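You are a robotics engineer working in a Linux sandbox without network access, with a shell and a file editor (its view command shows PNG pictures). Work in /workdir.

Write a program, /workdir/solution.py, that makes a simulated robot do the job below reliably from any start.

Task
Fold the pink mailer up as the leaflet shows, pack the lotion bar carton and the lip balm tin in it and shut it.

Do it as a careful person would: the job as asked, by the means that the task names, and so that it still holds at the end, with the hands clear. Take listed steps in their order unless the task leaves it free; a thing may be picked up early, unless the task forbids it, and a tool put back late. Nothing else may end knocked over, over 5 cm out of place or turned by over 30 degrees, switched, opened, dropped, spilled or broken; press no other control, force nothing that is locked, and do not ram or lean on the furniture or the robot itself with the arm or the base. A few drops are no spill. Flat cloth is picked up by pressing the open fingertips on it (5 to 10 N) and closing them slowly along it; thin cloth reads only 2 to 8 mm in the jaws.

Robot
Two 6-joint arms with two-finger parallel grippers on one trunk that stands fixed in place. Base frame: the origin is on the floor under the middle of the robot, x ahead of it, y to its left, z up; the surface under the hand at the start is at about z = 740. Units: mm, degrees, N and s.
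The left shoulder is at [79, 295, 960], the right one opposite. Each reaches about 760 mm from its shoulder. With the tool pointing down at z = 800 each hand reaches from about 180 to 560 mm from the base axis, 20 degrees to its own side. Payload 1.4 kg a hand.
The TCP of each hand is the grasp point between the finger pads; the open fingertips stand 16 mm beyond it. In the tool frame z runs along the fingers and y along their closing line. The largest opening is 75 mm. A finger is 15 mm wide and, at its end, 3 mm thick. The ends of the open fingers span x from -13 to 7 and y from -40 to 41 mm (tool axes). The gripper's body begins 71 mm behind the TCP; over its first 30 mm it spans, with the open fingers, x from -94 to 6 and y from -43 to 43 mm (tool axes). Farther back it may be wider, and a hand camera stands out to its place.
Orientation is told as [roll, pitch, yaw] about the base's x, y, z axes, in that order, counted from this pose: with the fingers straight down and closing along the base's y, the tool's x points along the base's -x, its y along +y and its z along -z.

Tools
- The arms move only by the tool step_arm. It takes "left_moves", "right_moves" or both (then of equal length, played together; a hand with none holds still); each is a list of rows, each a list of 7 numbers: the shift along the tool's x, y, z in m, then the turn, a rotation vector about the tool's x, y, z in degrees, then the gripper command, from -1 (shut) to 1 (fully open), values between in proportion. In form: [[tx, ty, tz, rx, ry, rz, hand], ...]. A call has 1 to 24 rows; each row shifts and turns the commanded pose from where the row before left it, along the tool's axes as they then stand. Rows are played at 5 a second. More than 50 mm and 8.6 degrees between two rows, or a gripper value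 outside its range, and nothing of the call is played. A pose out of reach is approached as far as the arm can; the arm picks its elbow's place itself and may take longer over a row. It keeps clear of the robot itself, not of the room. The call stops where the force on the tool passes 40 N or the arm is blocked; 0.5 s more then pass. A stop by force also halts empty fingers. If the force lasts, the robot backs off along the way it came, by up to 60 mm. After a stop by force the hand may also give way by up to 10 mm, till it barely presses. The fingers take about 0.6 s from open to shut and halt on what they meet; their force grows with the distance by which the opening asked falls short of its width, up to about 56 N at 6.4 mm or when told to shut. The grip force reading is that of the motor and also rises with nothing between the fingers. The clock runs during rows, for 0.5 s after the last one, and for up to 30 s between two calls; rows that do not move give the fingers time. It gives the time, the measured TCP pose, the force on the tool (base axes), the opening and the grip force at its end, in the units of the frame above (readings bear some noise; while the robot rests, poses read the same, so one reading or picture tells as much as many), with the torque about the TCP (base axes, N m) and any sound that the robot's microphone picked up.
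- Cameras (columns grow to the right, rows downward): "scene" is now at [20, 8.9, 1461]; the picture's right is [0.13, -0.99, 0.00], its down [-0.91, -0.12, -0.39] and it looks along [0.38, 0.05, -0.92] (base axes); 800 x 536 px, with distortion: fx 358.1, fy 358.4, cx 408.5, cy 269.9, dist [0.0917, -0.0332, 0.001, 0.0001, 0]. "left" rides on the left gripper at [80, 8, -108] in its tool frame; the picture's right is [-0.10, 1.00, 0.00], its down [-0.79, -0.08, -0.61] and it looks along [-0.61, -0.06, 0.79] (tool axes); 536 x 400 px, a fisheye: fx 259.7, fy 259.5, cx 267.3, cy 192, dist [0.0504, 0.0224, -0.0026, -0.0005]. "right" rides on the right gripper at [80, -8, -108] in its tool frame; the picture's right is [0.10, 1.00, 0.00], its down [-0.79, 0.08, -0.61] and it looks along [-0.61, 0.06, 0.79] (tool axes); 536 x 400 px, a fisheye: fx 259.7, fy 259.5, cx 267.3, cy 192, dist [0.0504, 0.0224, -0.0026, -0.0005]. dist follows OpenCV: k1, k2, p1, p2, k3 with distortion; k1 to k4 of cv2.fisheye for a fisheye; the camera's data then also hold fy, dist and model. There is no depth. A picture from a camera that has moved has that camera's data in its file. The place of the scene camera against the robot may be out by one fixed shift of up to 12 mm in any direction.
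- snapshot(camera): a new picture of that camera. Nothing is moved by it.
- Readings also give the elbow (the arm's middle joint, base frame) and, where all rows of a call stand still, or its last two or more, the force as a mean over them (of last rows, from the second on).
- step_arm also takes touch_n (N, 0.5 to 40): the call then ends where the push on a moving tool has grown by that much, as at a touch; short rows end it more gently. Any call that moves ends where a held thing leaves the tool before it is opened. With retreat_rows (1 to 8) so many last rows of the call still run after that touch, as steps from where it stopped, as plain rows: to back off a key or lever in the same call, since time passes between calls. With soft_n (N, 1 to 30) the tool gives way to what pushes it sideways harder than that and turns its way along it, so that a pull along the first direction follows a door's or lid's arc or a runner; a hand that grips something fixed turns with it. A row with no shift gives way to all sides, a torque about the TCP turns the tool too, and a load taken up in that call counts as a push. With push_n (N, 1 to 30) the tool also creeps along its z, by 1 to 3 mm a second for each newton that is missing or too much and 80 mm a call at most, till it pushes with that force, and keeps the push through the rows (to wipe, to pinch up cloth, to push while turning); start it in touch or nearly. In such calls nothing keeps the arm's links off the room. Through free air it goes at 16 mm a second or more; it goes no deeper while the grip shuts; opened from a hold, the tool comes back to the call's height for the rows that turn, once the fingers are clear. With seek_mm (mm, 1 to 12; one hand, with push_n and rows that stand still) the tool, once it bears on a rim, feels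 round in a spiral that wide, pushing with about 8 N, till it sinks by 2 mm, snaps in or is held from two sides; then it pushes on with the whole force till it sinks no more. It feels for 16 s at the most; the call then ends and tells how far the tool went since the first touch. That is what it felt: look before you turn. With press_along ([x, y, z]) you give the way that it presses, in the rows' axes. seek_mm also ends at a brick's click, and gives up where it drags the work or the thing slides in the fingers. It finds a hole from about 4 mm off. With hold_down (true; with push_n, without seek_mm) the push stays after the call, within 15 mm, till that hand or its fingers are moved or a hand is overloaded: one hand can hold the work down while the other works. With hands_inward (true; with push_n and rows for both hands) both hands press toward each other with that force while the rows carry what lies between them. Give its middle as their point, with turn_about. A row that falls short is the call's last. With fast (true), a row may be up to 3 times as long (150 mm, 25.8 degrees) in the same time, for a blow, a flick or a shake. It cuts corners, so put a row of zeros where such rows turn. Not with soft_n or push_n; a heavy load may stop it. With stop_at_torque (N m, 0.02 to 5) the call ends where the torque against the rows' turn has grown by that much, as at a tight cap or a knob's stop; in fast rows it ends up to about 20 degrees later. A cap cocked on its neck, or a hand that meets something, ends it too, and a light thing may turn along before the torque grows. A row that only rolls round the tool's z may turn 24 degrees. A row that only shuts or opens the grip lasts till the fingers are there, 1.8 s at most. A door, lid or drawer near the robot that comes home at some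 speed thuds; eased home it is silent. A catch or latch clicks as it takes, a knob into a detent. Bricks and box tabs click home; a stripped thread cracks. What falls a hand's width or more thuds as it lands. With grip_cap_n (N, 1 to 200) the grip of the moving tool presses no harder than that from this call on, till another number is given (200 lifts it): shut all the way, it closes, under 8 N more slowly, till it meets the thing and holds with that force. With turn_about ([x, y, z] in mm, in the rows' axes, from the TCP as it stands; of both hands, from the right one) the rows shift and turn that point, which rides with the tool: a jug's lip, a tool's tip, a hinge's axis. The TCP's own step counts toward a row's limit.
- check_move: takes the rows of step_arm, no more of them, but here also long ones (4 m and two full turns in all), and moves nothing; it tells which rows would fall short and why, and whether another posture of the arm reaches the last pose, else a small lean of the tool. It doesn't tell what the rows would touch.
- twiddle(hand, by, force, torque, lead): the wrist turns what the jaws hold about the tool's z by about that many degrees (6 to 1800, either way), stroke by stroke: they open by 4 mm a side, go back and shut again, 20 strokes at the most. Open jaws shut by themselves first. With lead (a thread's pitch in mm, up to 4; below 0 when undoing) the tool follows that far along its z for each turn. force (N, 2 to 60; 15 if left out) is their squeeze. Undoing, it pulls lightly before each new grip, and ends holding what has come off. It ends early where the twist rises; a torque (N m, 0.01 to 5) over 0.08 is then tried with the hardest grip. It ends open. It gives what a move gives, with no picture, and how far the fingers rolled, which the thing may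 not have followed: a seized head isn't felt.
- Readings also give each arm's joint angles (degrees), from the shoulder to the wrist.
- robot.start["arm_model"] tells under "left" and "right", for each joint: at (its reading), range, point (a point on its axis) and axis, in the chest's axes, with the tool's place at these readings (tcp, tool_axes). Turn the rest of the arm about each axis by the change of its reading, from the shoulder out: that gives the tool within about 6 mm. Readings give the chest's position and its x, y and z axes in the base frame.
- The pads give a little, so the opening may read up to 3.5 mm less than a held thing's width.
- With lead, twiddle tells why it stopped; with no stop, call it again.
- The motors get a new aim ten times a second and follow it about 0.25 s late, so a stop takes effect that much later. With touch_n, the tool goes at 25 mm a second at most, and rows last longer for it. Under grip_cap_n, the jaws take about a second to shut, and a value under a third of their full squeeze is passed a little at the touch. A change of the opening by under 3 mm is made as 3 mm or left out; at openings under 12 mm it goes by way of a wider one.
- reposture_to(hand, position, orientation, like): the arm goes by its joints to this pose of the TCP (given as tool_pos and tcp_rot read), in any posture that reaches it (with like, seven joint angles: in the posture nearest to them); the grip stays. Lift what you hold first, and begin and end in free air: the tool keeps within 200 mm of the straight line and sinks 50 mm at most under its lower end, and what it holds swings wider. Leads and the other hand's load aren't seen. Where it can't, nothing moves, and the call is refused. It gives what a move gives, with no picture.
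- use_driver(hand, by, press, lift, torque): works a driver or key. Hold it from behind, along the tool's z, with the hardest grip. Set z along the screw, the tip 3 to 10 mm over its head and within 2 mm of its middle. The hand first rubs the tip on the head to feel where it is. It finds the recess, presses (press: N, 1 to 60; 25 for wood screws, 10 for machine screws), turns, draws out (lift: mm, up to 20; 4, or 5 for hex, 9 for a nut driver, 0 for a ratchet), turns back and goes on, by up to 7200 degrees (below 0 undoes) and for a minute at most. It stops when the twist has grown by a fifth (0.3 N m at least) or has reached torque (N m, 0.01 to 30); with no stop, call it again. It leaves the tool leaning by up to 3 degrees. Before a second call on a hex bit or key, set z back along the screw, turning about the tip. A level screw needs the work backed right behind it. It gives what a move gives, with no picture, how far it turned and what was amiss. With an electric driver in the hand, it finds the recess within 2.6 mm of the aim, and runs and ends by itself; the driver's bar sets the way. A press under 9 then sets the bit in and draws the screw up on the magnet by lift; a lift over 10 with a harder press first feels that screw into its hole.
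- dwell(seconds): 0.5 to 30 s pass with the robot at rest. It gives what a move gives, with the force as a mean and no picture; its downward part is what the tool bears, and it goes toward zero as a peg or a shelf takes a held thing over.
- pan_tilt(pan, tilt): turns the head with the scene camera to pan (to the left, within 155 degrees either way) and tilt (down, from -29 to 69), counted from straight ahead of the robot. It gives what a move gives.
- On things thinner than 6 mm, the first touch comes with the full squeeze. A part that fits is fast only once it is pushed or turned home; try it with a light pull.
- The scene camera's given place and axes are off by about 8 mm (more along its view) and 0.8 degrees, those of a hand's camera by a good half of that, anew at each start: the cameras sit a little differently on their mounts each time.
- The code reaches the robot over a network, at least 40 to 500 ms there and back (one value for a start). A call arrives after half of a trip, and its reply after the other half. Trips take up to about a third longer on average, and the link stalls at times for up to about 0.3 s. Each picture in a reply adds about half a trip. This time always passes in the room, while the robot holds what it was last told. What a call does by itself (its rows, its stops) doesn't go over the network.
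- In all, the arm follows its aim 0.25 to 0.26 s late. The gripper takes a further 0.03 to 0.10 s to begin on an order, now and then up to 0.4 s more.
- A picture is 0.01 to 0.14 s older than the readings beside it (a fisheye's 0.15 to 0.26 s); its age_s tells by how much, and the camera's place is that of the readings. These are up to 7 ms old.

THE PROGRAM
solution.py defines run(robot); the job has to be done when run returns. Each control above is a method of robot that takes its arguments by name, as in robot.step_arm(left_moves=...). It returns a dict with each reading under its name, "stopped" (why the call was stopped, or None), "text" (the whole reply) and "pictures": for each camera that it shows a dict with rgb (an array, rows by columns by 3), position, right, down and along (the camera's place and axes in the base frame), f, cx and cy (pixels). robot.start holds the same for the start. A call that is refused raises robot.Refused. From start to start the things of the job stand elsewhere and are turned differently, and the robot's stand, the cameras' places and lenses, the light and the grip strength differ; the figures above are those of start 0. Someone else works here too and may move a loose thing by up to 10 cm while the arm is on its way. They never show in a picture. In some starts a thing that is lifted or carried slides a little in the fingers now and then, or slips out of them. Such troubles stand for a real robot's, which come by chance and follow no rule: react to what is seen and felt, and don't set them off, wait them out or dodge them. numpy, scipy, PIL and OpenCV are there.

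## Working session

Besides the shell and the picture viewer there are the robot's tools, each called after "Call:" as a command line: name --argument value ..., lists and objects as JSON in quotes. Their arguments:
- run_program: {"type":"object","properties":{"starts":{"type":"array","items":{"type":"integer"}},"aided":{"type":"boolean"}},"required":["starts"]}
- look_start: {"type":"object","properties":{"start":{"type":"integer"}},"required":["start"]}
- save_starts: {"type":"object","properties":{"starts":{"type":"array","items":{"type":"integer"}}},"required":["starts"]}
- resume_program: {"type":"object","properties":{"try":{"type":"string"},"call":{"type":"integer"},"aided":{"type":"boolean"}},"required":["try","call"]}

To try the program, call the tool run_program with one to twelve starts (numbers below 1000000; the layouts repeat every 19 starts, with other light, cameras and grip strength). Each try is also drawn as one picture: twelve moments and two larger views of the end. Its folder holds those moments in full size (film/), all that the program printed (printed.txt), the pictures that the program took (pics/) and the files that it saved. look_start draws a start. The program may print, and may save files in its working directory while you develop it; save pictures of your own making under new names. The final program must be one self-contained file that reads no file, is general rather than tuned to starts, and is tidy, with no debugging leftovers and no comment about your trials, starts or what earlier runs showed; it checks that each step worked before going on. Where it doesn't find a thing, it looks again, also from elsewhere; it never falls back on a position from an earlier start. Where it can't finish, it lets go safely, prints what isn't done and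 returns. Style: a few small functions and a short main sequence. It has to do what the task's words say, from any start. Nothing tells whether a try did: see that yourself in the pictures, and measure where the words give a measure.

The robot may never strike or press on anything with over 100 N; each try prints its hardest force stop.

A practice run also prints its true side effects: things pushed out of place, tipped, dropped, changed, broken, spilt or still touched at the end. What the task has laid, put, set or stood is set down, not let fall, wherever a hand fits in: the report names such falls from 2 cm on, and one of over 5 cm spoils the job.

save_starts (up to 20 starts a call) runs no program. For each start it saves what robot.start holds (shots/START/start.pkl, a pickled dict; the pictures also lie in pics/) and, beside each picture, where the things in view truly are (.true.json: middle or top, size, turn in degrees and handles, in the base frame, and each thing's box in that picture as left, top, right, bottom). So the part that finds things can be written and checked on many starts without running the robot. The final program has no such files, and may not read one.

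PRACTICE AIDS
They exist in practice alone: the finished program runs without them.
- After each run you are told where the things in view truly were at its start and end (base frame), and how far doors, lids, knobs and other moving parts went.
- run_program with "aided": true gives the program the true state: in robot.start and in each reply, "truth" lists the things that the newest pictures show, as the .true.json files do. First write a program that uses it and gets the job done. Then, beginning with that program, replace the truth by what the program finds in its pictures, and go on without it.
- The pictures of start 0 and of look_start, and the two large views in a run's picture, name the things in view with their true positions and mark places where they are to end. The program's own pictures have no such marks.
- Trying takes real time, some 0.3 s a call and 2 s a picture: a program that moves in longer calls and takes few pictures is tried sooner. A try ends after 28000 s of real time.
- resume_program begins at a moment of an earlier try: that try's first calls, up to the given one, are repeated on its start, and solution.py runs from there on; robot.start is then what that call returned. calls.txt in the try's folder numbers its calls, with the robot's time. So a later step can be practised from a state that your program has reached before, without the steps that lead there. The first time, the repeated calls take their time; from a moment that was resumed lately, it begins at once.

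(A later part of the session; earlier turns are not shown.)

```bash
cd /workdir; cat src/a_geom.py src/b_arm.py src/c2_box.py
```

```text
import re

import cv2
import numpy as np
from scipy.ndimage import map_coordinates
from scipy.optimize import least_squares
from scipy.spatial.transform import Rotation

inv, norm = np.linalg.inv, np.linalg.norm

# ---------------------------------------------------------------- geometry (mm, degrees)

TABLE = 740.0
SIDE = {"left": 1, "right": -1}
OTHER = {"left": "right", "right": "left"}
DOWN = np.diag([-1.0, 1.0, -1.0])
TIP = np.array([2.0, 0.0, 16.0])  # middle of the fingers' ends in the tool frame
LIMITS = np.array([[-148, 173], [-88, 118], [2, 175], [-88, 88], [2, 178], [-118, 118.0]])


def rot(x=0.0, y=0.0, z=0.0):
    """Matrix of a rotation vector."""
    return cv2.Rodrigues(np.radians([float(x), float(y), float(z)]))[0]


def rotvec(R):
    return Rotation.from_matrix(R[:3, :3]).as_rotvec(degrees=True)


def pose(p=(0, 0, 0), R=np.eye(3)):
    T = np.eye(4)
    T[:3, :3], T[:3, 3] = R, p
    return T


def twist(x):
    return pose(x[:3], rot(*x[3:6]))


def apply(T, points):
    return np.asarray(points, float) @ T[:3, :3].T + T[:3, 3]


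def between(A, B, t):
    turn = rot(*(t * rotvec(inv(A) @ B)))
    return pose(A[:3, 3] * (1 - t) + B[:3, 3] * t, A[:3, :3] @ turn)


def unit(v):
    return v / (norm(v, axis=-1, keepdims=True) + 1e-12)


def sin(a):
    return np.sin(np.radians(a))


def cos(a):
    return np.cos(np.radians(a))


def atan2(y, x):
    return np.degrees(np.arctan2(y, x))


def forward(side, q):
    """TCP pose of the ideal arm."""
    s = SIDE[side]
    yaw = rot(z=-s * q[0])
    pitch = rot(y=q[1] + q[2] + q[3] - 180)
    wrist = (rot(y=q[1]) @ [0, 0, 264] + rot(y=q[1] + q[2] - 90) @ [245, 0, 60]
             + pitch @ [0, 0, -74] + [20, 0, 0])
    R = yaw @ pitch @ rot(x=s * (q[4] - 90)) @ rot(z=s * q[5]) @ DOWN
    return pose([60, 300 * s, 960] + yaw @ wrist + R @ [44, 0, 166.3], R)


def inverse(side, T):
    """Joint angles of the ideal arm; NaN where the pose is too far away."""
    s = SIDE[side]
    wrist = apply(T, [-44, 0, -166.3]) - [60, 300 * s, 960]
    yaw = atan2(wrist[1], wrist[0])
    R = rot(z=-yaw) @ T[:3, :3] @ DOWN
    pitch, roll = atan2(R[0, 2], R[2, 2]), atan2(-R[1, 2], np.hypot(R[1, 0], R[1, 1]))
    x, _, z = rot(z=-yaw) @ wrist - [20, 0, 0] - rot(y=pitch) @ [0, 0, -74]
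    fore = np.hypot(245, 60)
    c = (x * x + z * z - 264 ** 2 - fore ** 2) / (2 * 264 * fore)
    if abs(c) > 1:
        return np.full(6, np.nan)
    bend = np.degrees(np.arccos(c))
    q2 = atan2(x, z) - atan2(fore * sin(bend), 264 + fore * c)
    q3 = bend + atan2(60, 245)
    return np.array([-s * yaw, q2, q3, pitch + 180 - q2 - q3, 90 + s * roll, s * atan2(R[1, 0], R[1, 1])])


def weight_torque(q):
    """Rough torque (N m) that the arm's own weight puts on each joint."""
    wrist = -1.2 * sin(q[1] + q[2] + q[3] - 180)
    elbow = 4.9 * sin(q[1] + q[2] - 13.8) + wrist
    return np.array([0, 8.3 * sin(q[1]) + elbow, elbow, wrist, 0, 0])


# ---------------------------------------------------------------- arms

class Failed(Exception):
    """A step could not be done."""


class Arm:
    """One arm: what it was told, what it reads, and how its true pose differs from that."""

    STIFFNESS = np.radians([80, 80, 80, 10, 10, 10])  # N m per degree
    # errors: 4 joint offsets, 6 of the base, 6 of the camera's mount, 3 of flex, 2 of backlash, 1 of roll
    USUAL = np.r_[np.zeros(16), 0.05, 0.0, 0.4, 0.18, 0.05, 0]
    SPREAD = np.r_[1, 1, 4, 4, 10, 10, 8, 1, 1, 2, 4, 4, 4, 0.5, 0.5, 0.5, 0.04, 0.05, 0.3, 0.1, 0.05, 3]

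    def __init__(self, side, start):
        self.side = side
        self.errors = self.USUAL.copy()
        self.drag = np.ones(6)    # friction of each joint, against the usual
        self.droop = np.zeros(6)  # where each joint rests, against its command
        self.way = np.zeros(6)    # the way each joint last went, -1 to 1
        self.force = np.zeros(6)
        self.opening = 75.0
        self.read(start)
        self.sent = self.reading
        self.mount = inv(self.reading) @ camera_pose(start["pictures"][side])
        self.goal = self.where()

    def read(self, reply):
        R = Rotation.from_euler("xyz", reply[self.side + "_tcp_rot"], degrees=True).as_matrix()
        self.reading = pose(reply[self.side + "_tool_pos"], R @ DOWN)
        self.q = inverse(self.side, self.reading)
        self.width = reply[self.side + "_grip_width"]

    def base(self, errors):
        foot = pose([60, 300 * SIDE[self.side], 960])
        return foot @ twist(errors[4:10]) @ inv(foot)

    @staticmethod
    def joint_error(errors, q, way):
        return (np.r_[0, errors[:4], 0] + np.r_[0, errors[16:19], 0, 0] * weight_torque(q)
                - np.r_[errors[19:21], 0, 0, 0, 0] * way + np.r_[0, 0, 0, 0, 0, errors[21]])

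    def true_tool(self, q, way, errors):
        return self.base(errors) @ forward(self.side, q + self.joint_error(errors, q, way))

    def loaded_way(self):
        return np.tanh(5 * (inverse(self.side, self.sent) - self.q))

    def where(self):
        """True pose of the fingers' ends."""
        lag = inverse(self.side, self.sent) + self.droop - self.q
        friction = self.drag * self.usual_friction(self.q)
        flex = 0.085 * (lag - np.clip(lag, -friction, friction))
        return self.true_tool(self.q - flex, self.loaded_way(), self.errors) @ pose(TIP)

    def camera(self):
        return self.where() @ pose(-TIP) @ self.mount @ twist(self.errors[10:16])

    def joints_for(self, tip):
        """Readings at which the fingers' ends are truly at this pose, backlash aside."""
        q = inverse(self.side, inv(self.base(self.errors)) @ tip @ pose(-TIP))
        return q - self.joint_error(self.errors, q, np.zeros(6))

    def ease(self, tip):
        """How far the joints are from their ends at this pose."""
        q = self.joints_for(tip)
        return np.nan_to_num(np.r_[q - LIMITS[:, 0], LIMITS[:, 1] - q, q[2] - 18].min(), nan=-90)

    def lag(self):
        """From where the fingers' ends are to where they should be."""
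        return (self.goal - self.where())[:3, 3]

    @staticmethod
    def usual_friction(q):
        return np.array([0.27, 0.15, 0.25, 0.55, 0.7, 0.52]) + [0, 0.125, 0.13, 0.35, 0, 0] * abs(weight_torque(q))

    def give(self, q, force):
        """Joint offsets that make the soft joints press with this force and torque at the fingers' ends."""
        if not np.any(force):
            return np.zeros(6)
        here = forward(self.side, q) @ pose(TIP)
        moved = [forward(self.side, q + d) @ pose(TIP) for d in np.eye(6) * 0.1]
        levers = np.array([np.r_[(T - here)[:3, 3], np.radians(rotvec(T @ inv(here)))] for T in moved])
        return levers @ force / np.radians(100) / self.STIFFNESS

    def row(self, tip, force, opening, trim=0):
        """The row that takes the fingers' ends to a true pose, friction allowed for."""
        q = self.joints_for(tip)
        if self.ease(tip) < 0:
            raise Failed("a pose is out of the %s arm's reach" % self.side)
        self.way = np.clip(self.way + (q - self.joints_for(self.goal)) / 0.12, -1, 1)
        lead = 0.92 * self.drag * self.usual_friction(q) + np.r_[self.errors[19:21], 0, 0, 0, 0]
        aim = q + lead * self.way - self.droop + self.give(q, force) + trim
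        self.goal, self.force, self.opening = tip, force, opening
        return forward(self.side, np.clip(aim, LIMITS[:, 0] + 0.5, LIMITS[:, 1] - 0.5))


class Body:
    """Both arms and the cameras."""

    def __init__(self, robot):
        self.robot = robot
        self.arms = {side: Arm(side, robot.start) for side in SIDE}
        self.head = np.eye(4)  # error of the scene camera's given pose
        self.sounds = ""

    def __getitem__(self, side):
        return self.arms[side]

    def take(self, reply):
        for arm in self.arms.values():
            arm.read(reply)
        self.reply = reply
        self.sounds += " ".join(line for line in reply["text"].splitlines() if "click" in line)

    def reposture(self, side, tool):
        """Go to a TCP pose by the joints; afterwards the commanded pose is known exactly."""
        angles = Rotation.from_matrix(tool[:3, :3] @ DOWN).as_euler("xyz", degrees=True)
        self.take(self.robot.reposture_to(hand=side, position=tool[:3, 3].tolist(), orientation=angles.tolist()))
        arm = self[side]
        arm.sent, arm.force = tool, np.zeros(6)
        arm.way, arm.goal = arm.loaded_way(), arm.where()

    def play(self, aims, **options):
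        """Send commanded poses: a list of {side: (pose, opening)}."""
        while aims:
            rows, owners = {side: [] for side in aims[0]}, []
            while len(owners) < 24 and sum(owners) < len(aims):
                aim = aims[sum(owners)]
                steps = {side: inv(self[side].sent) @ T for side, (T, _) in aim.items()}
                parts = 1 + int(max(max(norm(D[:3, 3]) / 48, norm(rotvec(D)) / 8.3) for D in steps.values()))
                for side, whole in steps.items():
                    D = between(np.eye(4), whole, 1 / parts)
                    rows[side].append(np.r_[D[:3, 3] / 1000, rotvec(D), min(aim[side][1] / 37.5 - 1, 1)].tolist())
                    self[side].sent = self[side].sent @ D
                owners.append(parts == 1)
            self.take(self.robot.step_arm(**{side + "_moves": r for side, r in rows.items()}, **options))
            stop = self.reply["stopped"] or ("a row fell short" if "short" in self.reply["text"] else None)
            if stop:
                log("  STOP", stop)  # DEV
                aims = [{**{side: (arm.sent, arm.opening) for side, arm in self.arms.items()}, **aim} for aim in aims]
                for arm in self.arms.values():
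                    arm.sent = arm.reading
                if "left the tool" not in stop:
                    for arm in self.arms.values():
                        arm.goal, arm.force = arm.where(), np.zeros(6)
                    raise Failed("a move ended early: %s" % stop)
                owners = owners[:int(re.search(r"row (\d+)", stop)[1]) - 1]
            aims = aims[sum(owners):]

    def move(self, speed=25, rest=1, **paths):
        """Lead the hands through their lists of waypoints together, at so many mm a row."""
        paths = {side: p if isinstance(p, list) else [p] for side, p in paths.items()}
        aims = []
        for k in range(max(map(len, paths.values()))):
            legs = {}
            for side, path in paths.items():
                arm, to = self[side], path[min(k, len(path) - 1)]
                legs[side] = Way(arm.goal, arm.opening, arm.force), to
            count = int(np.ceil(max(a.rows_to(b, speed) for a, b in legs.values())))
            for t in np.arange(1, count + 1) / count:
                points = {side: a.toward(b, t) for side, (a, b) in legs.items()}
                aims.append({side: (self[side].row(p.tip, p.force, p.opening), p.opening) for side, p in points.items()})
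        self.play(aims + aims[-1:] * rest)

    def cap_grip(self, side, force):
        """Set the most force that a hand squeezes with."""
        self.play([{side: (self[side].sent, self[side].opening)}], grip_cap_n=force)

    def settle(self, *sides, within=0.7, tries=4):
        """Work off what friction leaves between the goal and the readings (in free air)."""
        trims = {side: np.zeros(6) for side in sides}
        for _ in range(tries):
            aim = {}
            for side in sides:
                arm = self[side]
                if norm((arm.where() - arm.goal)[:3, 3]) > within:
                    miss = arm.joints_for(arm.goal) - arm.joints_for(arm.where())
                    off = abs(miss) > [0.05, 0.05, 0.06, 0.1, 0.12, 0.3]
                    back = off & (miss * arm.way <= 0)
                    trims[side] = np.where(back, 0, trims[side] + off * (abs(arm.way) == 1) * np.clip(miss, -1, 1))
                    arm.way = np.where(off, np.sign(miss), arm.way)
                    aim[side] = arm.row(arm.goal, arm.force, arm.opening, trims[side]), arm.opening
            if not aim:
                return
            self.play([aim] * 2)

    def look(self, camera):
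        data = self.robot.snapshot(camera=camera)["pictures"][camera]
        return View(data, camera_pose(data) @ self.head if camera == "scene" else self[camera].camera())


class Way:
    """A waypoint: true pose of the fingers' ends, their opening, and the force (N, then N mm) that they press with."""

    def __init__(self, tip, opening=None, force=(0, 0, 0)):
        self.tip, self.opening, self.force = tip, opening, np.r_[force, np.zeros(6 - len(force))]

    def rows_to(self, other, speed):
        D = inv(self.tip) @ other.tip
        gap = 0 if other.opening is None else abs(other.opening - self.opening)
        return max(1, norm(D[:3, 3]) / speed, norm(rotvec(D)) / min(7, 1 + speed / 2),
                   norm((other.force - self.force)[:3]) / 3, gap / 25)

    def toward(self, other, t):
        opening = self.opening if other.opening is None else self.opening + t * (other.opening - self.opening)
        return Way(between(self.tip, other.tip, t), opening, self.force + t * (other.force - self.force))


# ---------------------------------------------------------------- the mailer

def both_halves(half):
    return half + [(x, -y) for x, y in half[::-1]]


# The flat blank: x runs from the front wall to the lid, y to the left, from the middle of the base.
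# For each panel: the one it hangs on, a point of the crease, and its outline.
PANELS = {
    "base": (None, (0, 0), both_halves([(51.6, 88.4), (-51.6, 88.4)])),
    "front": ("base", (-51.6, 0), both_halves([(-51.6, 85), (-112, 85), (-112, 11), (-104, 8), (-101, 2)])),
    "back": ("base", (51.6, 0), both_halves([(112.7, 85), (51.6, 85)])),
    "lid": ("back", (112.7, 0), both_halves([(212, 77), (112.7, 77)])),
    "tuck": ("lid", (212, 0), both_halves([(268, 53), (265.3, 63), (258, 70.3), (248, 73), (212, 73)]))}
for name, parent, crease, outline in [
        ("front ear", "front", 85, [(-55, 85), (-60, 133.5), (-94.5, 133.5), (-109, 109), (-111, 85)]),
        ("back ear", "back", 85, [(111, 85), (109, 109), (94.5, 133.5), (60, 133.5), (55, 85)]),
        ("outer", "base", 88.4, [(53.5, 88.4), (53.5, 149.3), (-53.5, 149.3), (-53.5, 88.4)]),
        ("top", "%s outer", 149.3, [(50, 149.3), (49.5, 156.2), (-49.5, 156.2), (-50, 149.3)]),
        ("inner", "%s top", 156.2, [(49.5, 156.2), (46.5, 215.5), (-46.5, 215.5), (-49.5, 156.2)]),
        ("wing", "lid", 77, [(207, 77), (186.5, 130.5), (157, 130.5), (138, 116.5), (118.5, 92), (114, 77)])]:
    for side, s in SIDE.items():
        PANELS[side + " " + name] = parent.replace("%s", side), (0, s * crease), [(x, s * y) for x, y in outline][::s]


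def mirrored(side, T):
    """A pose that is given for the left hand, for either hand."""
    flip = np.diag([1, SIDE[side], 1, 1])
    return flip @ T @ flip


class Mailer:
    """Where the mailer's base lies and how far each crease is folded."""

    def __init__(self, place, angles=None):
        self.place, self.angles = place, dict(angles or dict.fromkeys(PANELS, 0.0))

    def bent(self, angles, place=None):
        return Mailer(self.place if place is None else place, {**self.angles, **angles})

    def frame(self, panel):
        """Takes a panel's points from the middle plane of the flat blank into the room."""
        parent, crease, _ = PANELS[panel]
        if parent is None:
            return self.place @ pose([0, 0, 1.5])
        point = np.r_[crease, 0]
        turn = rot(*self.angles[panel] * unit(np.cross(point, [0, 0, 1])))
        return self.frame(parent) @ pose(point - turn @ point, turn)

    def way(self, side, panel, point, R, opening=None, force=(0, 0, 0)):
        """A waypoint against a panel, given as for the left hand; the force is in the base's axes."""
        push = self.place[:3, :3] @ (np.array(force) * [1, SIDE[side], 1])
        return Way(self.frame(panel) @ mirrored(side, pose(point, R)), opening, push)

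    def touch(self, side, panel, point, R, opening, force=(0, 0, 0)):
        """Like way, but the hand's axes are in those of the base, and the point is for one finger's end."""
        way = self.way(side, "base", -R[:, 1] * (opening / 2 + 1.5 * np.sign(opening)), R, abs(opening), force)
        way.tip[:3, 3] += apply(self.frame(panel), np.array(point) * [1, SIDE[side], 1]) - self.frame("base")[:3, 3]
        return way
```

```bash
cd /workdir; cat src/c_view.py src/d_cal.py
```

```text
# ---------------------------------------------------------------- pictures

def camera_pose(data):
    axes = np.array([data["right"], data["down"], data["along"]]).T
    return pose(data["position"], Rotation.from_matrix(axes).as_matrix())


class View:
    """A picture with its lens and the pose of its camera."""

    def __init__(self, data, camera):
        self.data, self.camera = data, camera
        self.rgb = cv2.GaussianBlur(np.asarray(data["rgb"], np.float32), (0, 0), 0.8)
        self.pink = (self.rgb[..., 0] - self.rgb[..., 1]) / (self.rgb[..., 0] + 25)
        self.light = self.rgb.max(-1)

    def project(self, points, camera=None):
        x, y, z = np.moveaxis(apply(inv(self.camera if camera is None else camera), points), -1, 0)
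        k = self.data["dist"]
        if self.data["model"] == "fisheye":
            r = np.hypot(x, y) + 1e-9
            t = np.arctan2(r, z)
            s = t * np.polyval([k[3], k[2], k[1], k[0], 1], np.minimum(t * t, 2.6)) / r
            a, b = x * s, y * s
        else:
            x, y = x / z, y / z
            r2 = x * x + y * y
            s = np.polyval([k[4], k[1], k[0], 1], np.minimum(r2, 2.5))
            a = x * s + 2 * k[2] * x * y + k[3] * (r2 + 2 * x * x)
            b = y * s + 2 * k[3] * x * y + k[2] * (r2 + 2 * y * y)
        return np.stack([self.data["f"] * a + self.data["cx"], self.data["fy"] * b + self.data["cy"]], -1)


def sample(image, pixels):
    return map_coordinates(image, [pixels[..., 1], pixels[..., 0]], order=1, cval=np.nan)


# Half of the flat blank's outline. x runs from the front wall to the lid, y to the left.
OUTLINE = [
    [(268, 0), (268, 53), (266.5, 60.7), (262.1, 67.1), (255.7, 71.5), (248, 73), (214, 73)],
    [(206.5, 79), (186.5, 130.5), (157, 130.5), (147, 124), (138, 116.5), (126.5, 104), (118.5, 92), (115, 82)],
    [(111, 87), (109, 109), (94.5, 133.5), (60, 133.5)], [(53.5, 137), (53.5, 148)],
    [(49.5, 152), (46.5, 215.5), (12, 215.5)], [(-12, 215.5), (-46.5, 215.5), (-49.5, 152)],
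    [(-53.5, 148), (-53.5, 137)], [(-60, 133.5), (-94.5, 133.5), (-109, 109), (-111, 87)],
    [(-112, 84), (-112, 13)]]


def outline_points():
    """Points along the flat blank's edge and their outward normals."""
    points, normals = [], []
    for line in map(np.array, OUTLINE):
        for a, b in zip(line, line[1:]):
            count, along = max(1, int(norm(b - a) / 5)), unit(b - a)
            for t in (np.arange(count) + 0.5) / count:
                for s in (1, -1):
                    points.append([*(a + t * (b - a)) * [1, s], 2.5])
                    normals.append([along[1], -s * along[0], 0])
    return np.array(points), np.array(normals)


def outline_edges(view, blank, reach):
    """Where the picture shows the flat blank's edge: model points, their pixels, the edge's normals there."""
    points, normals = outline_points()
    at, out, along = (view.project(apply(blank, points + d)) for d in (0, normals, np.cross([0, 0, 1], normals)))
    across = unit((along - at)[:, ::-1] * [1, -1])
    across *= np.sign((across * (out - at)).sum(1))[:, None]
    steps = np.arange(-reach - 3, reach + 3.1, 0.5)
    lines = at[:, None] + across[:, None] * steps[:, None]
    pink, light = sample(view.pink, lines), np.nan_to_num(sample(view.light, lines))
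    clear = np.minimum(light[:, :-12], light[:, 12:]) > 0.4 * np.percentile(light, 85)
    drop = np.nan_to_num((pink[:, 3:-9] - pink[:, 9:-3]) * clear)
    near = abs(np.arange(drop.shape[1]) - drop.argmax(1)[:, None]) < 6
    weights = np.maximum(drop - 0.5 * drop.max(1)[:, None], 0) * near
    shift = weights @ steps[6:-6] / (weights.sum(1) + 1e-9)
    seen = drop.max(1) > 0.035
    return apply(blank, points[seen]), (at + across * shift[:, None])[seen], across[seen]


def edge_misses(view, edges, camera):
    points, pixels, across = edges
    return ((view.project(points, camera) - pixels) * across).sum(1)


def lock_on_blank(view, blank, reaches=(40, 25, 15, 8, 4, 3)):
    """Correct the view's camera pose by the flat blank's outline; gives the edges, or None if they don't fit."""
    for reach in reaches:
        edges = outline_edges(view, blank, reach)
        fit = least_squares(lambda x: np.r_[edge_misses(view, edges, view.camera @ twist(x)), 0.05 * x],
                            np.zeros(6), loss="cauchy", f_scale=reach / 5)
        view.camera = view.camera @ twist(fit.x)
    return edges if (abs(fit.fun[:-6]) < 0.7).sum() > max(50, 0.6 * len(edges[0])) else None


def top_view(view, height, x=(130, 800), y=(-560, 560), step=2.0):
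    """The picture as a map of the level plane at this height, and the place of each of its cells."""
    grid = np.stack(np.meshgrid(np.arange(*x, step), np.arange(*y, step), [height], indexing="ij"), -1)[:, :, 0]
    pixels = view.project(grid).astype(np.float32)
    return cv2.remap(view.rgb, pixels[..., 0], pixels[..., 1], cv2.INTER_LINEAR), grid


def find_blank(view):
    """Pose of the flat blank in a scene picture, or None."""
    image, grid = top_view(view, TABLE + 3, x=(-120, 900), y=(-600, 600), step=4.0)
    pink = np.clip((image[..., 0] - image[..., 1]) / (image[..., 0] + 25), 0, 0.25)
    half = np.concatenate(OUTLINE)
    shape = np.r_[half, half[::-1] * [1, -1]]
    best = 0.5, None
    for yaw in range(-180, 180, 3):
        stencil = np.zeros((141, 141), np.float32)
        corners = shape @ rot(z=yaw)[:2, :2].T / 4 + 70
        cv2.fillPoly(stencil, [np.round(corners[:, ::-1] * 16).astype(np.int32)], 1, shift=4)
        _, score, _, (col, row) = cv2.minMaxLoc(cv2.matchTemplate(pink, stencil, cv2.TM_CCOEFF_NORMED))
        if score > best[0]:
            best = score, pose([*grid[row + 70, col + 70, :2], TABLE], rot(z=yaw))
    blank = best[1]
    if blank is None:
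        return None
    for reach in (8, 4, 3):
        points, pixels, across = outline_edges(view, blank, reach)
        local = apply(inv(blank), points)
        fit = least_squares(lambda x: edge_misses(view, (apply(blank @ slide(x), local), pixels, across), None),
                            np.zeros(3), loss="cauchy", f_scale=reach / 3)
        blank = blank @ slide(fit.x)
    return blank


def slide(x):
    """A shift and a turn on the table."""
    return pose([x[0], x[1], 0], rot(z=x[2]))


FINGER_ENDS = np.array([[6.5, -38.4, 16], [6.5, 38.4, 16]])


def finger_end_pixels(views, mount):
    """Where a hand's camera shows the ends of its open fingers."""
    image = np.percentile([v.rgb[..., 0] for v in views], 70, axis=0)
    found = []
    for end in FINGER_ENDS:
        at, behind = views[0].project([end, end - [4, 0, 20]], mount)
        along = unit(at - behind)
        across = along[::-1] * [-1, 1]
        a, b = np.meshgrid(np.arange(-45, 35, 0.25), np.arange(-35, 35, 0.25), indexing="ij")
        patch = sample(image, at + a[..., None] * along + b[..., None] * across)
        dark = patch < np.percentile(patch, [2, 65]).mean()
        labels = cv2.connectedComponents(dark.astype(np.uint8))[1]
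        finger = labels == np.bincount(labels[0][dark[0]]).argmax()
        top = a[finger & (finger.sum(1) >= 8)[:, None]].max()
        found.append(at + top * along + b[finger & (a > top - 5)].mean() * across)
    return np.array(found)


# ---------------------------------------------------------------- getting ready

def parked(side):
    return pose([300, 400 * SIDE[side], 930], DOWN)


def hand(heading=0.0, lean=0.0, roll=0.0):
    """Tool axes: the fingers lean from straight down toward the heading and are rolled about themselves."""
    return rot(z=heading) @ rot(y=-lean) @ rot(z=roll) @ DOWN


def locate_blank(body):
    """Find the flat blank with the scene camera, and correct that camera by it."""
    for pan, tilt in ((0, 62), (0, 50), (20, 60), (-20, 60)):
        body.take(body.robot.pan_tilt(pan=pan, tilt=tilt))
        view = body.look("scene")
        blank = find_blank(view)
        given = view.camera
        if blank is not None and lock_on_blank(view, blank, (6, 4, 3)):
            body.head = body.head @ inv(given) @ view.camera
            return blank
    raise Failed("the flat mailer was not found")


# Poses that take the left hand through its working postures: fingertips' place and height, heading, lean, roll.
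SURVEY = [((420, 160, 130), -40, 10, 0), ((440, 180, 70), -80, 35, -10), ((400, 140, 60), -90, 40, 60),
          ((470, 90, 70), -90, 25, 85), ((430, 100, 110), -50, 0, 50), ((450, 0, 70), 20, 20, -30),
          ((400, -40, 90), -45, 25, -25), ((360, 10, 60), -60, 0, -50), ((350, 70, 70), -20, 30, -65),
          ((410, 50, 120), -75, 15, 0), ((480, 120, 60), -30, 20, 20), ((420, 90, 60), -130, 20, 80)]


def survey(body, side):
    """Pictures from a hand's camera, each with the arm's joint angles and the way that they went."""
    arm, shots, rests = body[side], [], []
    for (x, y, z), *axes in SURVEY:
        body.move(**{side: Way(mirrored(side, pose([x, y, TABLE + z], hand(*axes))), 75)}, speed=35, rest=3)
        rests.append((arm.q - inverse(side, arm.sent), arm.way * arm.usual_friction(arm.q), abs(arm.way) == 1))
        shots.append((body.look(side), arm.q, arm.loaded_way()))
    body.move(**{side: Way(parked(side))}, speed=40, rest=0)
    lag, friction, valid = map(np.array, zip(*rests))
    for j in range(6):
        def misses(x):
            return np.r_[((x[0] - x[1] * friction[:, j] - lag[:, j]) * valid[:, j]), 0.5 * x[0], 0.3 * (x[1] - 1)]
        arm.droop[j], arm.drag[j] = least_squares(misses, [0, 1], loss="soft_l1", f_scale=0.15).x
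    return shots


def calibrate(arm, shots, blank):
    """Learn an arm's errors from its camera's views of the flat blank."""
    ends = finger_end_pixels([view for view, _, _ in shots], arm.mount)
    for reaches in ((40, 25, 15, 8, 4, 3), (12, 6, 4, 3)):
        good = []
        for view, q, way in shots:
            view.camera = arm.true_tool(q, way, arm.errors) @ arm.mount @ twist(arm.errors[10:16])
            edges = lock_on_blank(view, blank, reaches)
            if edges:
                good.append((view, [part[abs(edge_misses(view, edges, None)) < 1] for part in edges], q, way))
        while len(good) >= 4:
            errors, misfits = fit_errors(arm, good, ends)
            log(arm.side, np.round(misfits * 100).astype(int))  # DEV
            if misfits.max() < 1.2:
                arm.errors = errors
                break
            good.pop(misfits.argmax())
    if len(good) < 6:
        raise Failed("the %s hand's camera did not see the mailer well enough" % arm.side)
    log(arm.side, arm.errors, arm.droop, arm.drag)  # DEV
    arm.goal = arm.where()


def fit_errors(arm, shots, ends):
    """The errors that fit the views best, and by how many pixels each view is then off."""
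    def view_misses(errors):
        mount = arm.mount @ twist(errors[10:16])
        return [edge_misses(view, edges, arm.true_tool(q, way, errors) @ mount) for view, edges, q, way in shots]

    def misses(errors):
        fingers = shots[0][0].project(FINGER_ENDS, arm.mount @ twist(errors[10:16])) - ends
        return np.r_[0.35 * np.concatenate(view_misses(errors)), (errors - arm.USUAL) / arm.SPREAD, 3 * fingers.ravel()]
    errors = least_squares(misses, arm.errors, x_scale=arm.SPREAD, max_nfev=12).x
    return errors, np.array([np.median(abs(part)) for part in view_misses(errors)])
```

```bash
cd /workdir; cat src/e_fold.py src/f_walls.py src/g_sides.py
```

```text
# ---------------------------------------------------------------- folding

def hold(body, side, box, point, R, opening=60, force=26):
    """Press the mailer's base on the table with both fingertips."""
    x, y = point
    body.move(**{side: [box.way(side, "base", (x, y, z), R, opening) for z in (75, 10)]}, speed=30, rest=0)
    body.move(**{side: [box.way(side, "base", (x, y, 2), R, opening, (0, 0, -f)) for f in (0, force)]}, speed=4)


def let_go(body, side, rise=80):
    arm = body[side]
    body.move(**{side: [Way(arm.goal), Way(pose([0, 0, rise]) @ arm.goal)]}, rest=0)


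def sweep(body, side, box, panel, table, step=15):
    """Push a panel round its crease with a fingertip. The table's rows give, as for the left hand:
    the crease's angle, the most force, the fingertip's place on the panel, the hand's axes, the opening."""
    arm = body[side]
    angles = [row[0] for row in table]
    crease = np.r_[PANELS[panel][1], 0]

    def at(angle, push):
        k = min(np.searchsorted(angles, angle, "right"), len(table) - 1)
        a, b = (box.bent({panel: angle}).touch(side, panel, *row[2:]) for row in table[k - 1:k + 1])
        way = a.toward(b, (angle - angles[k - 1]) / (angles[k] - angles[k - 1]))
        most = np.interp(angle, angles, [row[1] for row in table])
        way.force[:3] = box.bent({panel: angle}).frame(panel)[:3, 2] * min(push, most)
        way.box = box.bent({panel: angle})  # DEV
        return way

    angle, push = angles[0], 0.0
    for _ in range(int((angles[-1] - angles[0]) / step) + 8):
        aim = min(angle + step, angles[-1])
        body.move(**{side: at(aim, push)}, speed=6)
        frame = box.bent({panel: aim}).frame(panel)
        lag = frame[:3, 2] @ (arm.goal - arm.where())[:3, 3]
        radius = (np.array(table[-1][2]) * [1, SIDE[side], 0] - crease) @ unit(crease)
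        angle, push = max(angles[0], aim - atan2(lag, radius)), max(0, norm(arm.force) + 0.2 * lag)
        tell(body, "  sweep %d %d f %.1f" % (aim, angle, norm(arm.force)), frame, side)  # DEV
        if angle > angles[-1] - 3:
            return
    shot(body, "stuck", ("scene", "left", "right"), box.place)  # DEV
    raise Failed("the %s did not fold" % panel)


def ahead(tilt, lean):
    """Axes of a left hand that closes along y: leaning ahead, and tilted with the fingertips inward."""
    return rot(x=-tilt) @ hand(0, lean)


def inward(pitch, lean):
    """Axes of a left hand that closes along x: leaning inward, and pitched with the fingertips to the front."""
    return rot(y=pitch) @ hand(-90, lean)


def lift_lid(body, side, box, press=8):
    """Take the flat lid up by pressing a pad on the wing's far edge, so that the back crease gives."""
    arm, out = body[side], rot(z=21)

    def at(gap, z, back=0, press=0, lift=0):
        point = np.array([200, 95, z]) + gap * out[:, 0]
        force = rot(y=-back) @ out @ [-press, 0, lift]
        return box.bent({"back": back}).touch(side, "lid", point, out @ inward(6 - back / 3, lean), 50, force)
    for lean in (25, 30, 35, 40):
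        if arm.ease(at(12, 45).tip) > 15:
            break
    body.move(**{side: [at(12, 45), at(9, 8)]})
    body.settle(side)
    body.move(**{side: [at(9, 0), at(9, 0, lift=-4)]}, speed=3)
    z = -arm.lag()[2]
    body.move(**{side: [at(9, z, lift=-3), at(0, z, 0, 2, -3), at(0, z, 0, press, -2)]}, speed=3)
    tell(body, "in %d" % lean, box.place, side)  # DEV
    body.move(**{side: [at(0, z, back, press, 1.5) for back in (5, 10, 15, 20)]}, speed=8, rest=0)
    tell(body, "up20", box.place, side)  # DEV
    body.move(**{side: [at(0, z, back, 0.8 * press, 1) for back in (30, 40, 48)]}, speed=10)
    tell(body, "up42", box.place, side)  # DEV
    body.move(**{side: [at(0, z, 32, 3), at(0, z, 22), at(12, z, 22), at(12, 30, 22)]}, speed=15, rest=0)
    tell(body, "off", box.place, side)  # DEV
    box.angles["back"] = 12


def lid_way(box, back, lid=0, place=None, force=(0, 0, 0)):
    """The waypoint of the hand that grips the lid."""
    way = Way(box.bent({"back": back, "lid": lid}, place).frame("lid") @ box.grip, 0, force)
    way.box = box.bent({"back": back, "lid": lid}, place)  # DEV
    return way


def take_lid(body, side, box):
    """Get a finger under the side of the raised tuck flap, stand the lid up and grip it."""
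    def at(back, point, R, push=0):
        return box.bent({"back": back}).touch(side, "lid", point, R, 55, rot(y=-back) @ [0, 0, push])
    for lean in (10, 20, 30, 35):
        if body[side].ease(at(15, (236, 92, 20), ahead(35, lean)).tip) > 15:
            break
    body.move(**{side: [at(15, (236, 92, 20), ahead(35, lean)), at(0, (236, 88, 5), ahead(48, lean))]})
    body.settle(side, within=2)
    body.move(**{side: at(0, (238, 58, 5), ahead(52, lean))}, speed=10, rest=0)
    tell(body, "under %d" % lean, box.place, side)  # DEV
    path = [at(back, (x, y, z), rot(y=-back) @ ahead(tilt, turn), 1.5) for back, x, y, z, tilt, turn in (
        (18, 237, 55, -12, 58, lean - 10), (35, 232, 52, -12, 68, lean - 28), (50, 222, 50, -10, 76, -22),
        (66, 202, 50, -7, 83, -32), (82, 180, 52, -4, 88, -38))]
    body.move(**{side: path}, speed=14, rest=0)
    tell(body, "raised", box.place, side)  # DEV
    box.grip = mirrored(side, pose([182, 50, 0], ahead(90, -38)))
    body.move(**{side: lid_way(box, 78, 8)}, speed=6, rest=3)
    x, y, z = (inv(box.frame("base")) @ body[side].where())[:3, 3]
    box.grip[:2, 3] = 51.6 + np.hypot(x - 51.6, z), y
    tell(body, "gripped", box.place, side)  # DEV


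def carry(body, side, box, place):
    """Slide the mailer over the table by its lid."""
    beside = pose([0, place[1, 3] - box.place[1, 3], 0]) @ box.place
    stops = [beside] + [between(beside, place, t) for t in (0.33, 0.67, 1)]
    body.move(**{side: [lid_way(box, 75, 10, stop) for stop in stops]}, speed=12)
    box.place = place
    tell(body, "carried", box.place, side)  # DEV


def pin_front(body, side, box):
    hold(body, side, box, (-72, 40), inward(-22, 28), 0, 22)


def unpin(body, side):
    let_go(body, side, 35)
    body.move(**{side: Way(pose([0, 170 * SIDE[side], 40]) @ body[side].goal)}, speed=35, rest=0)


def break_front(body, side, box):
    """While the other hand pins the front wall, lift the base by the lid, so that the front crease gives."""
    def at(angle, lift):
        crease = pose([-51.6, 0, 1.5])
        place = box.place @ crease @ pose(R=rot(y=-angle)) @ inv(crease)
        return lid_way(box, 90 - angle / 5, -17 - angle / 8, place, (0, 0, lift))
    pin_front(body, OTHER[side], box)
    body.move(**{side: [at(angle, 2) for angle in (5, 15, 25, 35, 50, 65)]}, speed=10)
    tell(body, "F65", box.place, side)  # DEV
    body.move(**{side: [at(angle, 0) for angle in (50, 35, 25)]}, speed=15, rest=0)
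    unpin(body, OTHER[side])
    body.move(**{side: [at(12, 0), lid_way(box, 95, -17)]}, speed=12)
    box.angles["front"] = 27
    tell(body, "down", box.place, side)  # DEV


def stand_back(body, side, box, goal=155):
    """Bend the back wall far over by the gripped lid, so that it stays upright; the other hand pins the mailer."""
    def at(back, lid, force, torque):
        wall, way = box.bent({"back": back}).frame("back"), lid_way(box, back, lid)
        force = box.place[:3, :3] @ [force[0], 0, force[1]]
        lever = apply(wall, [112.7, box.grip[1, 3], 0]) - way.tip[:3, 3]
        way.force = np.r_[force, np.cross(lever, force) + torque * wall[:3, 1]]
        return way

    def thumb(back, push, above=0):
        way = box.bent({"back": back, "lid": 128 - back}).touch(other, "back", (105, 62, -3), inward(8, 34), 0, (-push / 4, 0, -push))
        way.tip[2, 3] += above
        return way
    other = OTHER[side]
    pin_front(body, OTHER[side], box)
    body.move(**{side: [at(90, -3, (-4, 0), 100), at(105, -14, (-6.5, -2), 200), at(120, -30, (-6, -4), 200),
                        at(132, -42, (-5, -6), 200)]}, speed=6)
    tell(body, "B132", box.place, side)  # DEV
    body.move(**{side: at(134, -30, (0, -6), 0)})
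    unpin(body, OTHER[side])
    tell(body, "alone", box.place, side)  # DEV
    body.move(**{side: at(145, -15, (0, -12), -120)}, speed=6)
    tell(body, "B145", box.place, side)  # DEV
    body.move(**{other: [thumb(145, 0, 70), thumb(145, 0, 12)]})
    body.move(**{other: thumb(145, 3)}, speed=4)
    for push in (8, 11, 13, 15, 17, 19, 21):
        back = min(goal, 145 + 0.7 * push)
        body.move(**{side: at(back, 128 - back, (0, -6), 0), other: thumb(back, push)}, speed=4, rest=2)
        x, _, z = (inv(box.frame("base")) @ body[other].where())[:3, 3]
        tell(body, "back %d f %.1f" % (atan2(z, x - 51.6) + 7, push), box.place, side, other)  # DEV
        if atan2(z, x - 51.6) + 7 > goal - 1.5:
            break
    body.move(**{side: at(146, -20, (0, -6), 0), other: [thumb(150, 0), thumb(145, 0, 70)]}, rest=0)
    body.move(**{other: box.way(other, "base", (-20, 230, 110), inward(0, 30))}, speed=35, rest=0)
    tell(body, "B146", box.place, side)  # DEV
    body.move(**{side: [at(135, -20, (0, -3), 0)] + [lid_way(box, back, -18) for back in (120, 105, 90)]}, speed=8)
    box.angles.update(back=86, lid=-15)
    tell(body, "B87", box.place, side)  # DEV


def release_lid(body, side):
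    goal = body[side].goal
    body.move(**{side: [Way(goal, 40), Way(pose([0, 100 * SIDE[side], 10]) @ goal)]}, speed=15, rest=0)


FRONT_SWEEP = [(angle, 6 if angle < 140 else 14, (x, -55, -3), inward(pitch, 38), 0)
               for angle, x, pitch in ((18, -108, -30), (45, -100, -30), (100, -96, -25), (135, -96, -25), (147, -96, -25))]


def stand_front(body, side, box):
    """Bend the front wall far over, so that it stays upright."""
    hold(body, OTHER[side], box, (0, 160), inward(0, 32), 60, 23)
    R = FRONT_SWEEP[0][3]
    body.move(**{side: [box.way(side, "base", (x, -55, z), R, 0) for x, z in ((-125, 60), (-118, 12))]}, rest=0)
    tell(body, "before F", box.place, side)  # DEV
    sweep(body, side, box, "front", FRONT_SWEEP)
    tell(body, "F146", box.place, side)  # DEV
    back = [box.bent({"front": a}).touch(side, "front", *FRONT_SWEEP[-1][2:]) for a in (120, 95, 70)]
    body.move(**{side: back + [Way(pose([-10, 0, 70]) @ back[-1].tip)]}, rest=0)
    box.angles["front"] = 85
    tell(body, "F free", box.place, side)  # DEV


def front_way(side, box, front=87, up=28, opening=0, press=0, place=None):
    """The waypoint of a hand that holds the front wall from above."""
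    R = rot(y=-90) @ inward(0, 26)
    return box.bent({"front": front}, place).way(side, "front", (-51.6 - up, 58, 0), R, opening, (0, 0, -press))


def take_front(body, side, box):
    front = box.angles["front"]
    body.move(**{side: front_way(side, box, front, 95, 40)})
    body.move(**{side: front_way(side, box, front, 28, 40)}, speed=15)
    body.settle(side, within=1)
    body.move(**{side: front_way(side, box, front)}, rest=3)
    body.move(**{side: [front_way(side, box, front, press=14), front_way(side, box, press=14)]}, speed=4)
    box.angles["front"] = 87
    tell(body, "F held", box.place, side)  # DEV


def release_front(body, side, box):
    path = [front_way(side, box), front_way(side, box, 85, 28, 30), front_way(side, box, 85, 100, 30)]
    body.move(**{side: path + [stand_by(side, box)]}, speed=15, rest=0)


def stand_by(side, box):
    """Where a hand waits, with its camera on the mailer."""
    return box.way(side, "base", (-25, 190, 130), inward(-10, 28), 40)


# The shut fingers' way round each ear: their place on the base, their pitch, and their push.
EAR_WAYS = {
    "back": [(68, 117, -27, -1, 0), (42, 115, -27, -1.5, 0), (27, 108, -27, -1, -0.7), (19, 95, -27, -0.3, -1),
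             (23, 78, -27, 0.3, -1), (33, 63, -27, 0.7, -0.7), (45, 55, -27, 1, 0), (52, 54, -27, 1.3, 0)],
    "front": [(-58, 117, -25, 1, 0), (-36, 114, -22, 1.5, 0), (-24, 106, -15, 1, -0.7), (-19, 94, -8, 0.3, -1),
              (-22, 78, 0, -0.3, -1), (-31, 64, 6, -0.7, -0.7), (-42, 56, 12, -1, 0), (-48, 54, 14, -1.3, 0)]}


def fold_ear(body, side, box, wall):
    """Turn an ear far into the box, so that it stays in line with the side."""
    def at(x, y, pitch, fx=0, fy=0, z=23):
        way = box.way(side, "base", (x, y, z), inward(pitch, 45), 0, (fx, fy, 0))
        way.box = box.bent({"%s %s ear" % (side, wall): max(0, atan2(51.6 - abs(x), y - 85)) if y > 60 else 160})  # DEV
        return way
    table, ear = EAR_WAYS[wall], "%s %s ear" % (side, wall)
    behind = np.sign(table[0][0]) * (abs(table[0][0]) + 13 + 52 * cos(box.angles[wall]) - 45 * sin(min(box.angles[ear], -4)))
    body.move(**{side: [at(behind, 175, -26, z=55), at(behind, 150, -26)]})
    tell(body, wall + " ear start", box.place, side)  # DEV
    body.move(**{side: [at(behind, 138, -26), at(0.92 * behind, 123, -26)] + [at(*row) for row in table]}, speed=6, rest=2)
    tell(body, wall + " ear", box.place, side)  # DEV
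    back = [at(*row[:3]) for row in table[:2:-1]]
    body.move(**{side: back + [at(0, 125, -10, z=30)]}, speed=8, rest=0)
    box.angles[ear] = 86


def fold_ears(body, side, box):
    """Fold both ears of one side; the other hand's fingers hold the base and keep the walls from tipping in."""
    hold(body, OTHER[side], box, (0, 47), inward(0, 26), 44, 18)
    see(body, box, side + "earhold", side, side)  # DEV
    for wall in EAR_WAYS:
        fold_ear(body, side, box, wall)
    body.move(**{side: stand_by(side, box)}, rest=0)
    let_go(body, OTHER[side], 90)
    body.move(**{OTHER[side]: stand_by(OTHER[side], box)})
    tell(body, "ears done", box.place, side)  # DEV


def raise_lid(body, side, box):
    """Nudge the lid forward from behind, so that it and the back wall come to rest upright."""
    def at(back, lid, y=50):
        return box.bent({"back": back, "lid": lid}).touch(side, "lid", (232, y, -12), hand(-68, 65), 0)
    back, lid = box.angles["back"] - 9, box.angles["lid"]
    body.move(**{side: [at(back + 10, lid, 170), at(back, lid, 115), at(back, lid)]}, rest=0)
    tell(body, "behind lid", box.place, side)  # DEV
    body.move(**{side: [at(back + 15, lid), at(85, -10), at(92, -2)]}, speed=15)
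    tell(body, "lid pushed", box.place, side)  # DEV
    body.move(**{side: [at(78, -10), at(78, -10, 150)]}, speed=12, rest=0)
    box.angles.update(back=85, lid=-4)


def roll_wall(body, side, box):
    """Raise a side wall and roll its inner half over the ears."""
    other = OTHER[side]

    def at(angles, r, z, tilt, opening, push=0):
        bent = box.bent({side + " " + name: angle for name, angle in zip(("outer", "top", "inner"), angles)})
        way = bent.touch(side, side + " inner", (-4, 156.2 + r, z), ahead(tilt, 20), opening)
        way.force[:3] = push * bent.frame(side + " inner")[:3, 2]
        return way
    edge = pose([0, (215 if box.angles[other + " outer"] < 45 else 105) * SIDE[other], 0])
    lifted = box.place @ edge @ pose(R=rot(x=7 * SIDE[side])) @ inv(edge)
    body.move(**{other: [front_way(other, box), front_way(other, box, place=lifted)]}, speed=4)
    tell(body, "lifted", box.place, other)  # DEV
    body.move(**{side: [at((0, 0, 0), 78, 85, 40, 0), at((0, 0, 0), 78, 30, 52, 0), at((0, 0, 0), 44, 20, 55, 0)]}, rest=0)
    tell(body, "under", box.place, side)  # DEV
    body.move(**{other: [front_way(other, box), front_way(other, box, press=14)]}, speed=8)
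    tell(body, "lowered", box.place, side, other)  # DEV
    for stage in ROLL:
        body.move(**{side: [at(angles, r, -2, tilt, -opening, push) for angles, r, tilt, opening, push in stage]}, speed=5, rest=2)
        tell(body, "roll %s" % (stage[-1],), box.place, side)  # DEV
    box.angles.update({side + " outer": 88, side + " top": 80, side + " inner": 50})


# Angles of the three creases, the inner finger's distance from the last one, the hand's tilt and opening, the push.
ROLL = [[((15, 5, 3), 45, 55, 0, 1), ((30, 5, 3), 44, 52, 0, 1), ((50, 8, 3), 42, 45, 0, 1)],
        [((70, 12, 3), 40, 35, 25, 0.3), ((90, 15, 5), 40, 20, 55, 1), ((90, 35, 10), 35, 10, 55, 2), ((90, 55, 10), 25, 0, 50, 1.5)],
        [((90, 75, 8), 18, 0, 40, 2), ((90, 90, 8), 16, 0, 36, 3), ((90, 90, 15), 16, 0, 34, 5)],
        [((90, 90, 25), 17, 0, 32, 6), ((90, 90, 45), 20, 0, 29, 5), ((90, 90, 65), 27, 0, 22, 3)]]


def lock_wall(body, side, box):
    """Pinch the rolled wall lightly and press it down with the palm till its tab clicks into the base."""
    def at(x, z, lean, opening, press=0):
        return box.way(side, "base", (x, 85, z), hand(0, lean), opening, (0, 0, -press))
    body.move(**{side: [at(4, 36, 28, 36), at(24, 21, 47, 36)]}, speed=6)
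    tell(body, "low", box.place, side)  # DEV
    body.cap_grip(side, 30)
    body.sounds = ""
    for opening, x, z in ((24, 24, 19), (17, 22, 24), (12.5, 20, 28), (9.4, 22, 28)):
        body.move(**{side: at(x, z, 47, opening)}, speed=2, rest=2)
        tell(body, "pinch %d" % opening, box.place, side)  # DEV
    for press in (0, 3, 6, 9):
        if body.sounds:
            break
        body.move(**{side: at(25, 10, 47, 9.4, press)}, speed=3)
        tell(body, "drag %d" % press, box.place, side)  # DEV
    for press in (5, 8, 11, 14):
        if body.sounds:
            break
        body.move(**{side: at(25, 11, 47, 18, press)}, speed=3, rest=2)
        tell(body, "press %d" % press, box.place, side)  # DEV
    body.cap_grip(side, 200)
    body.move(**{side: [at(25, 14, 47, 18), at(25, 20, 45, 40), at(0, 85, 30, 40)]}, speed=15, rest=0)
    box.angles.update({side + " outer": 90, side + " top": 86, side + " inner": 94})
    tell(body, "locked", box.place, side)  # DEV
    if not body.sounds and body.robot.n:
        raise Failed("the %s wall did not lock" % side)
```

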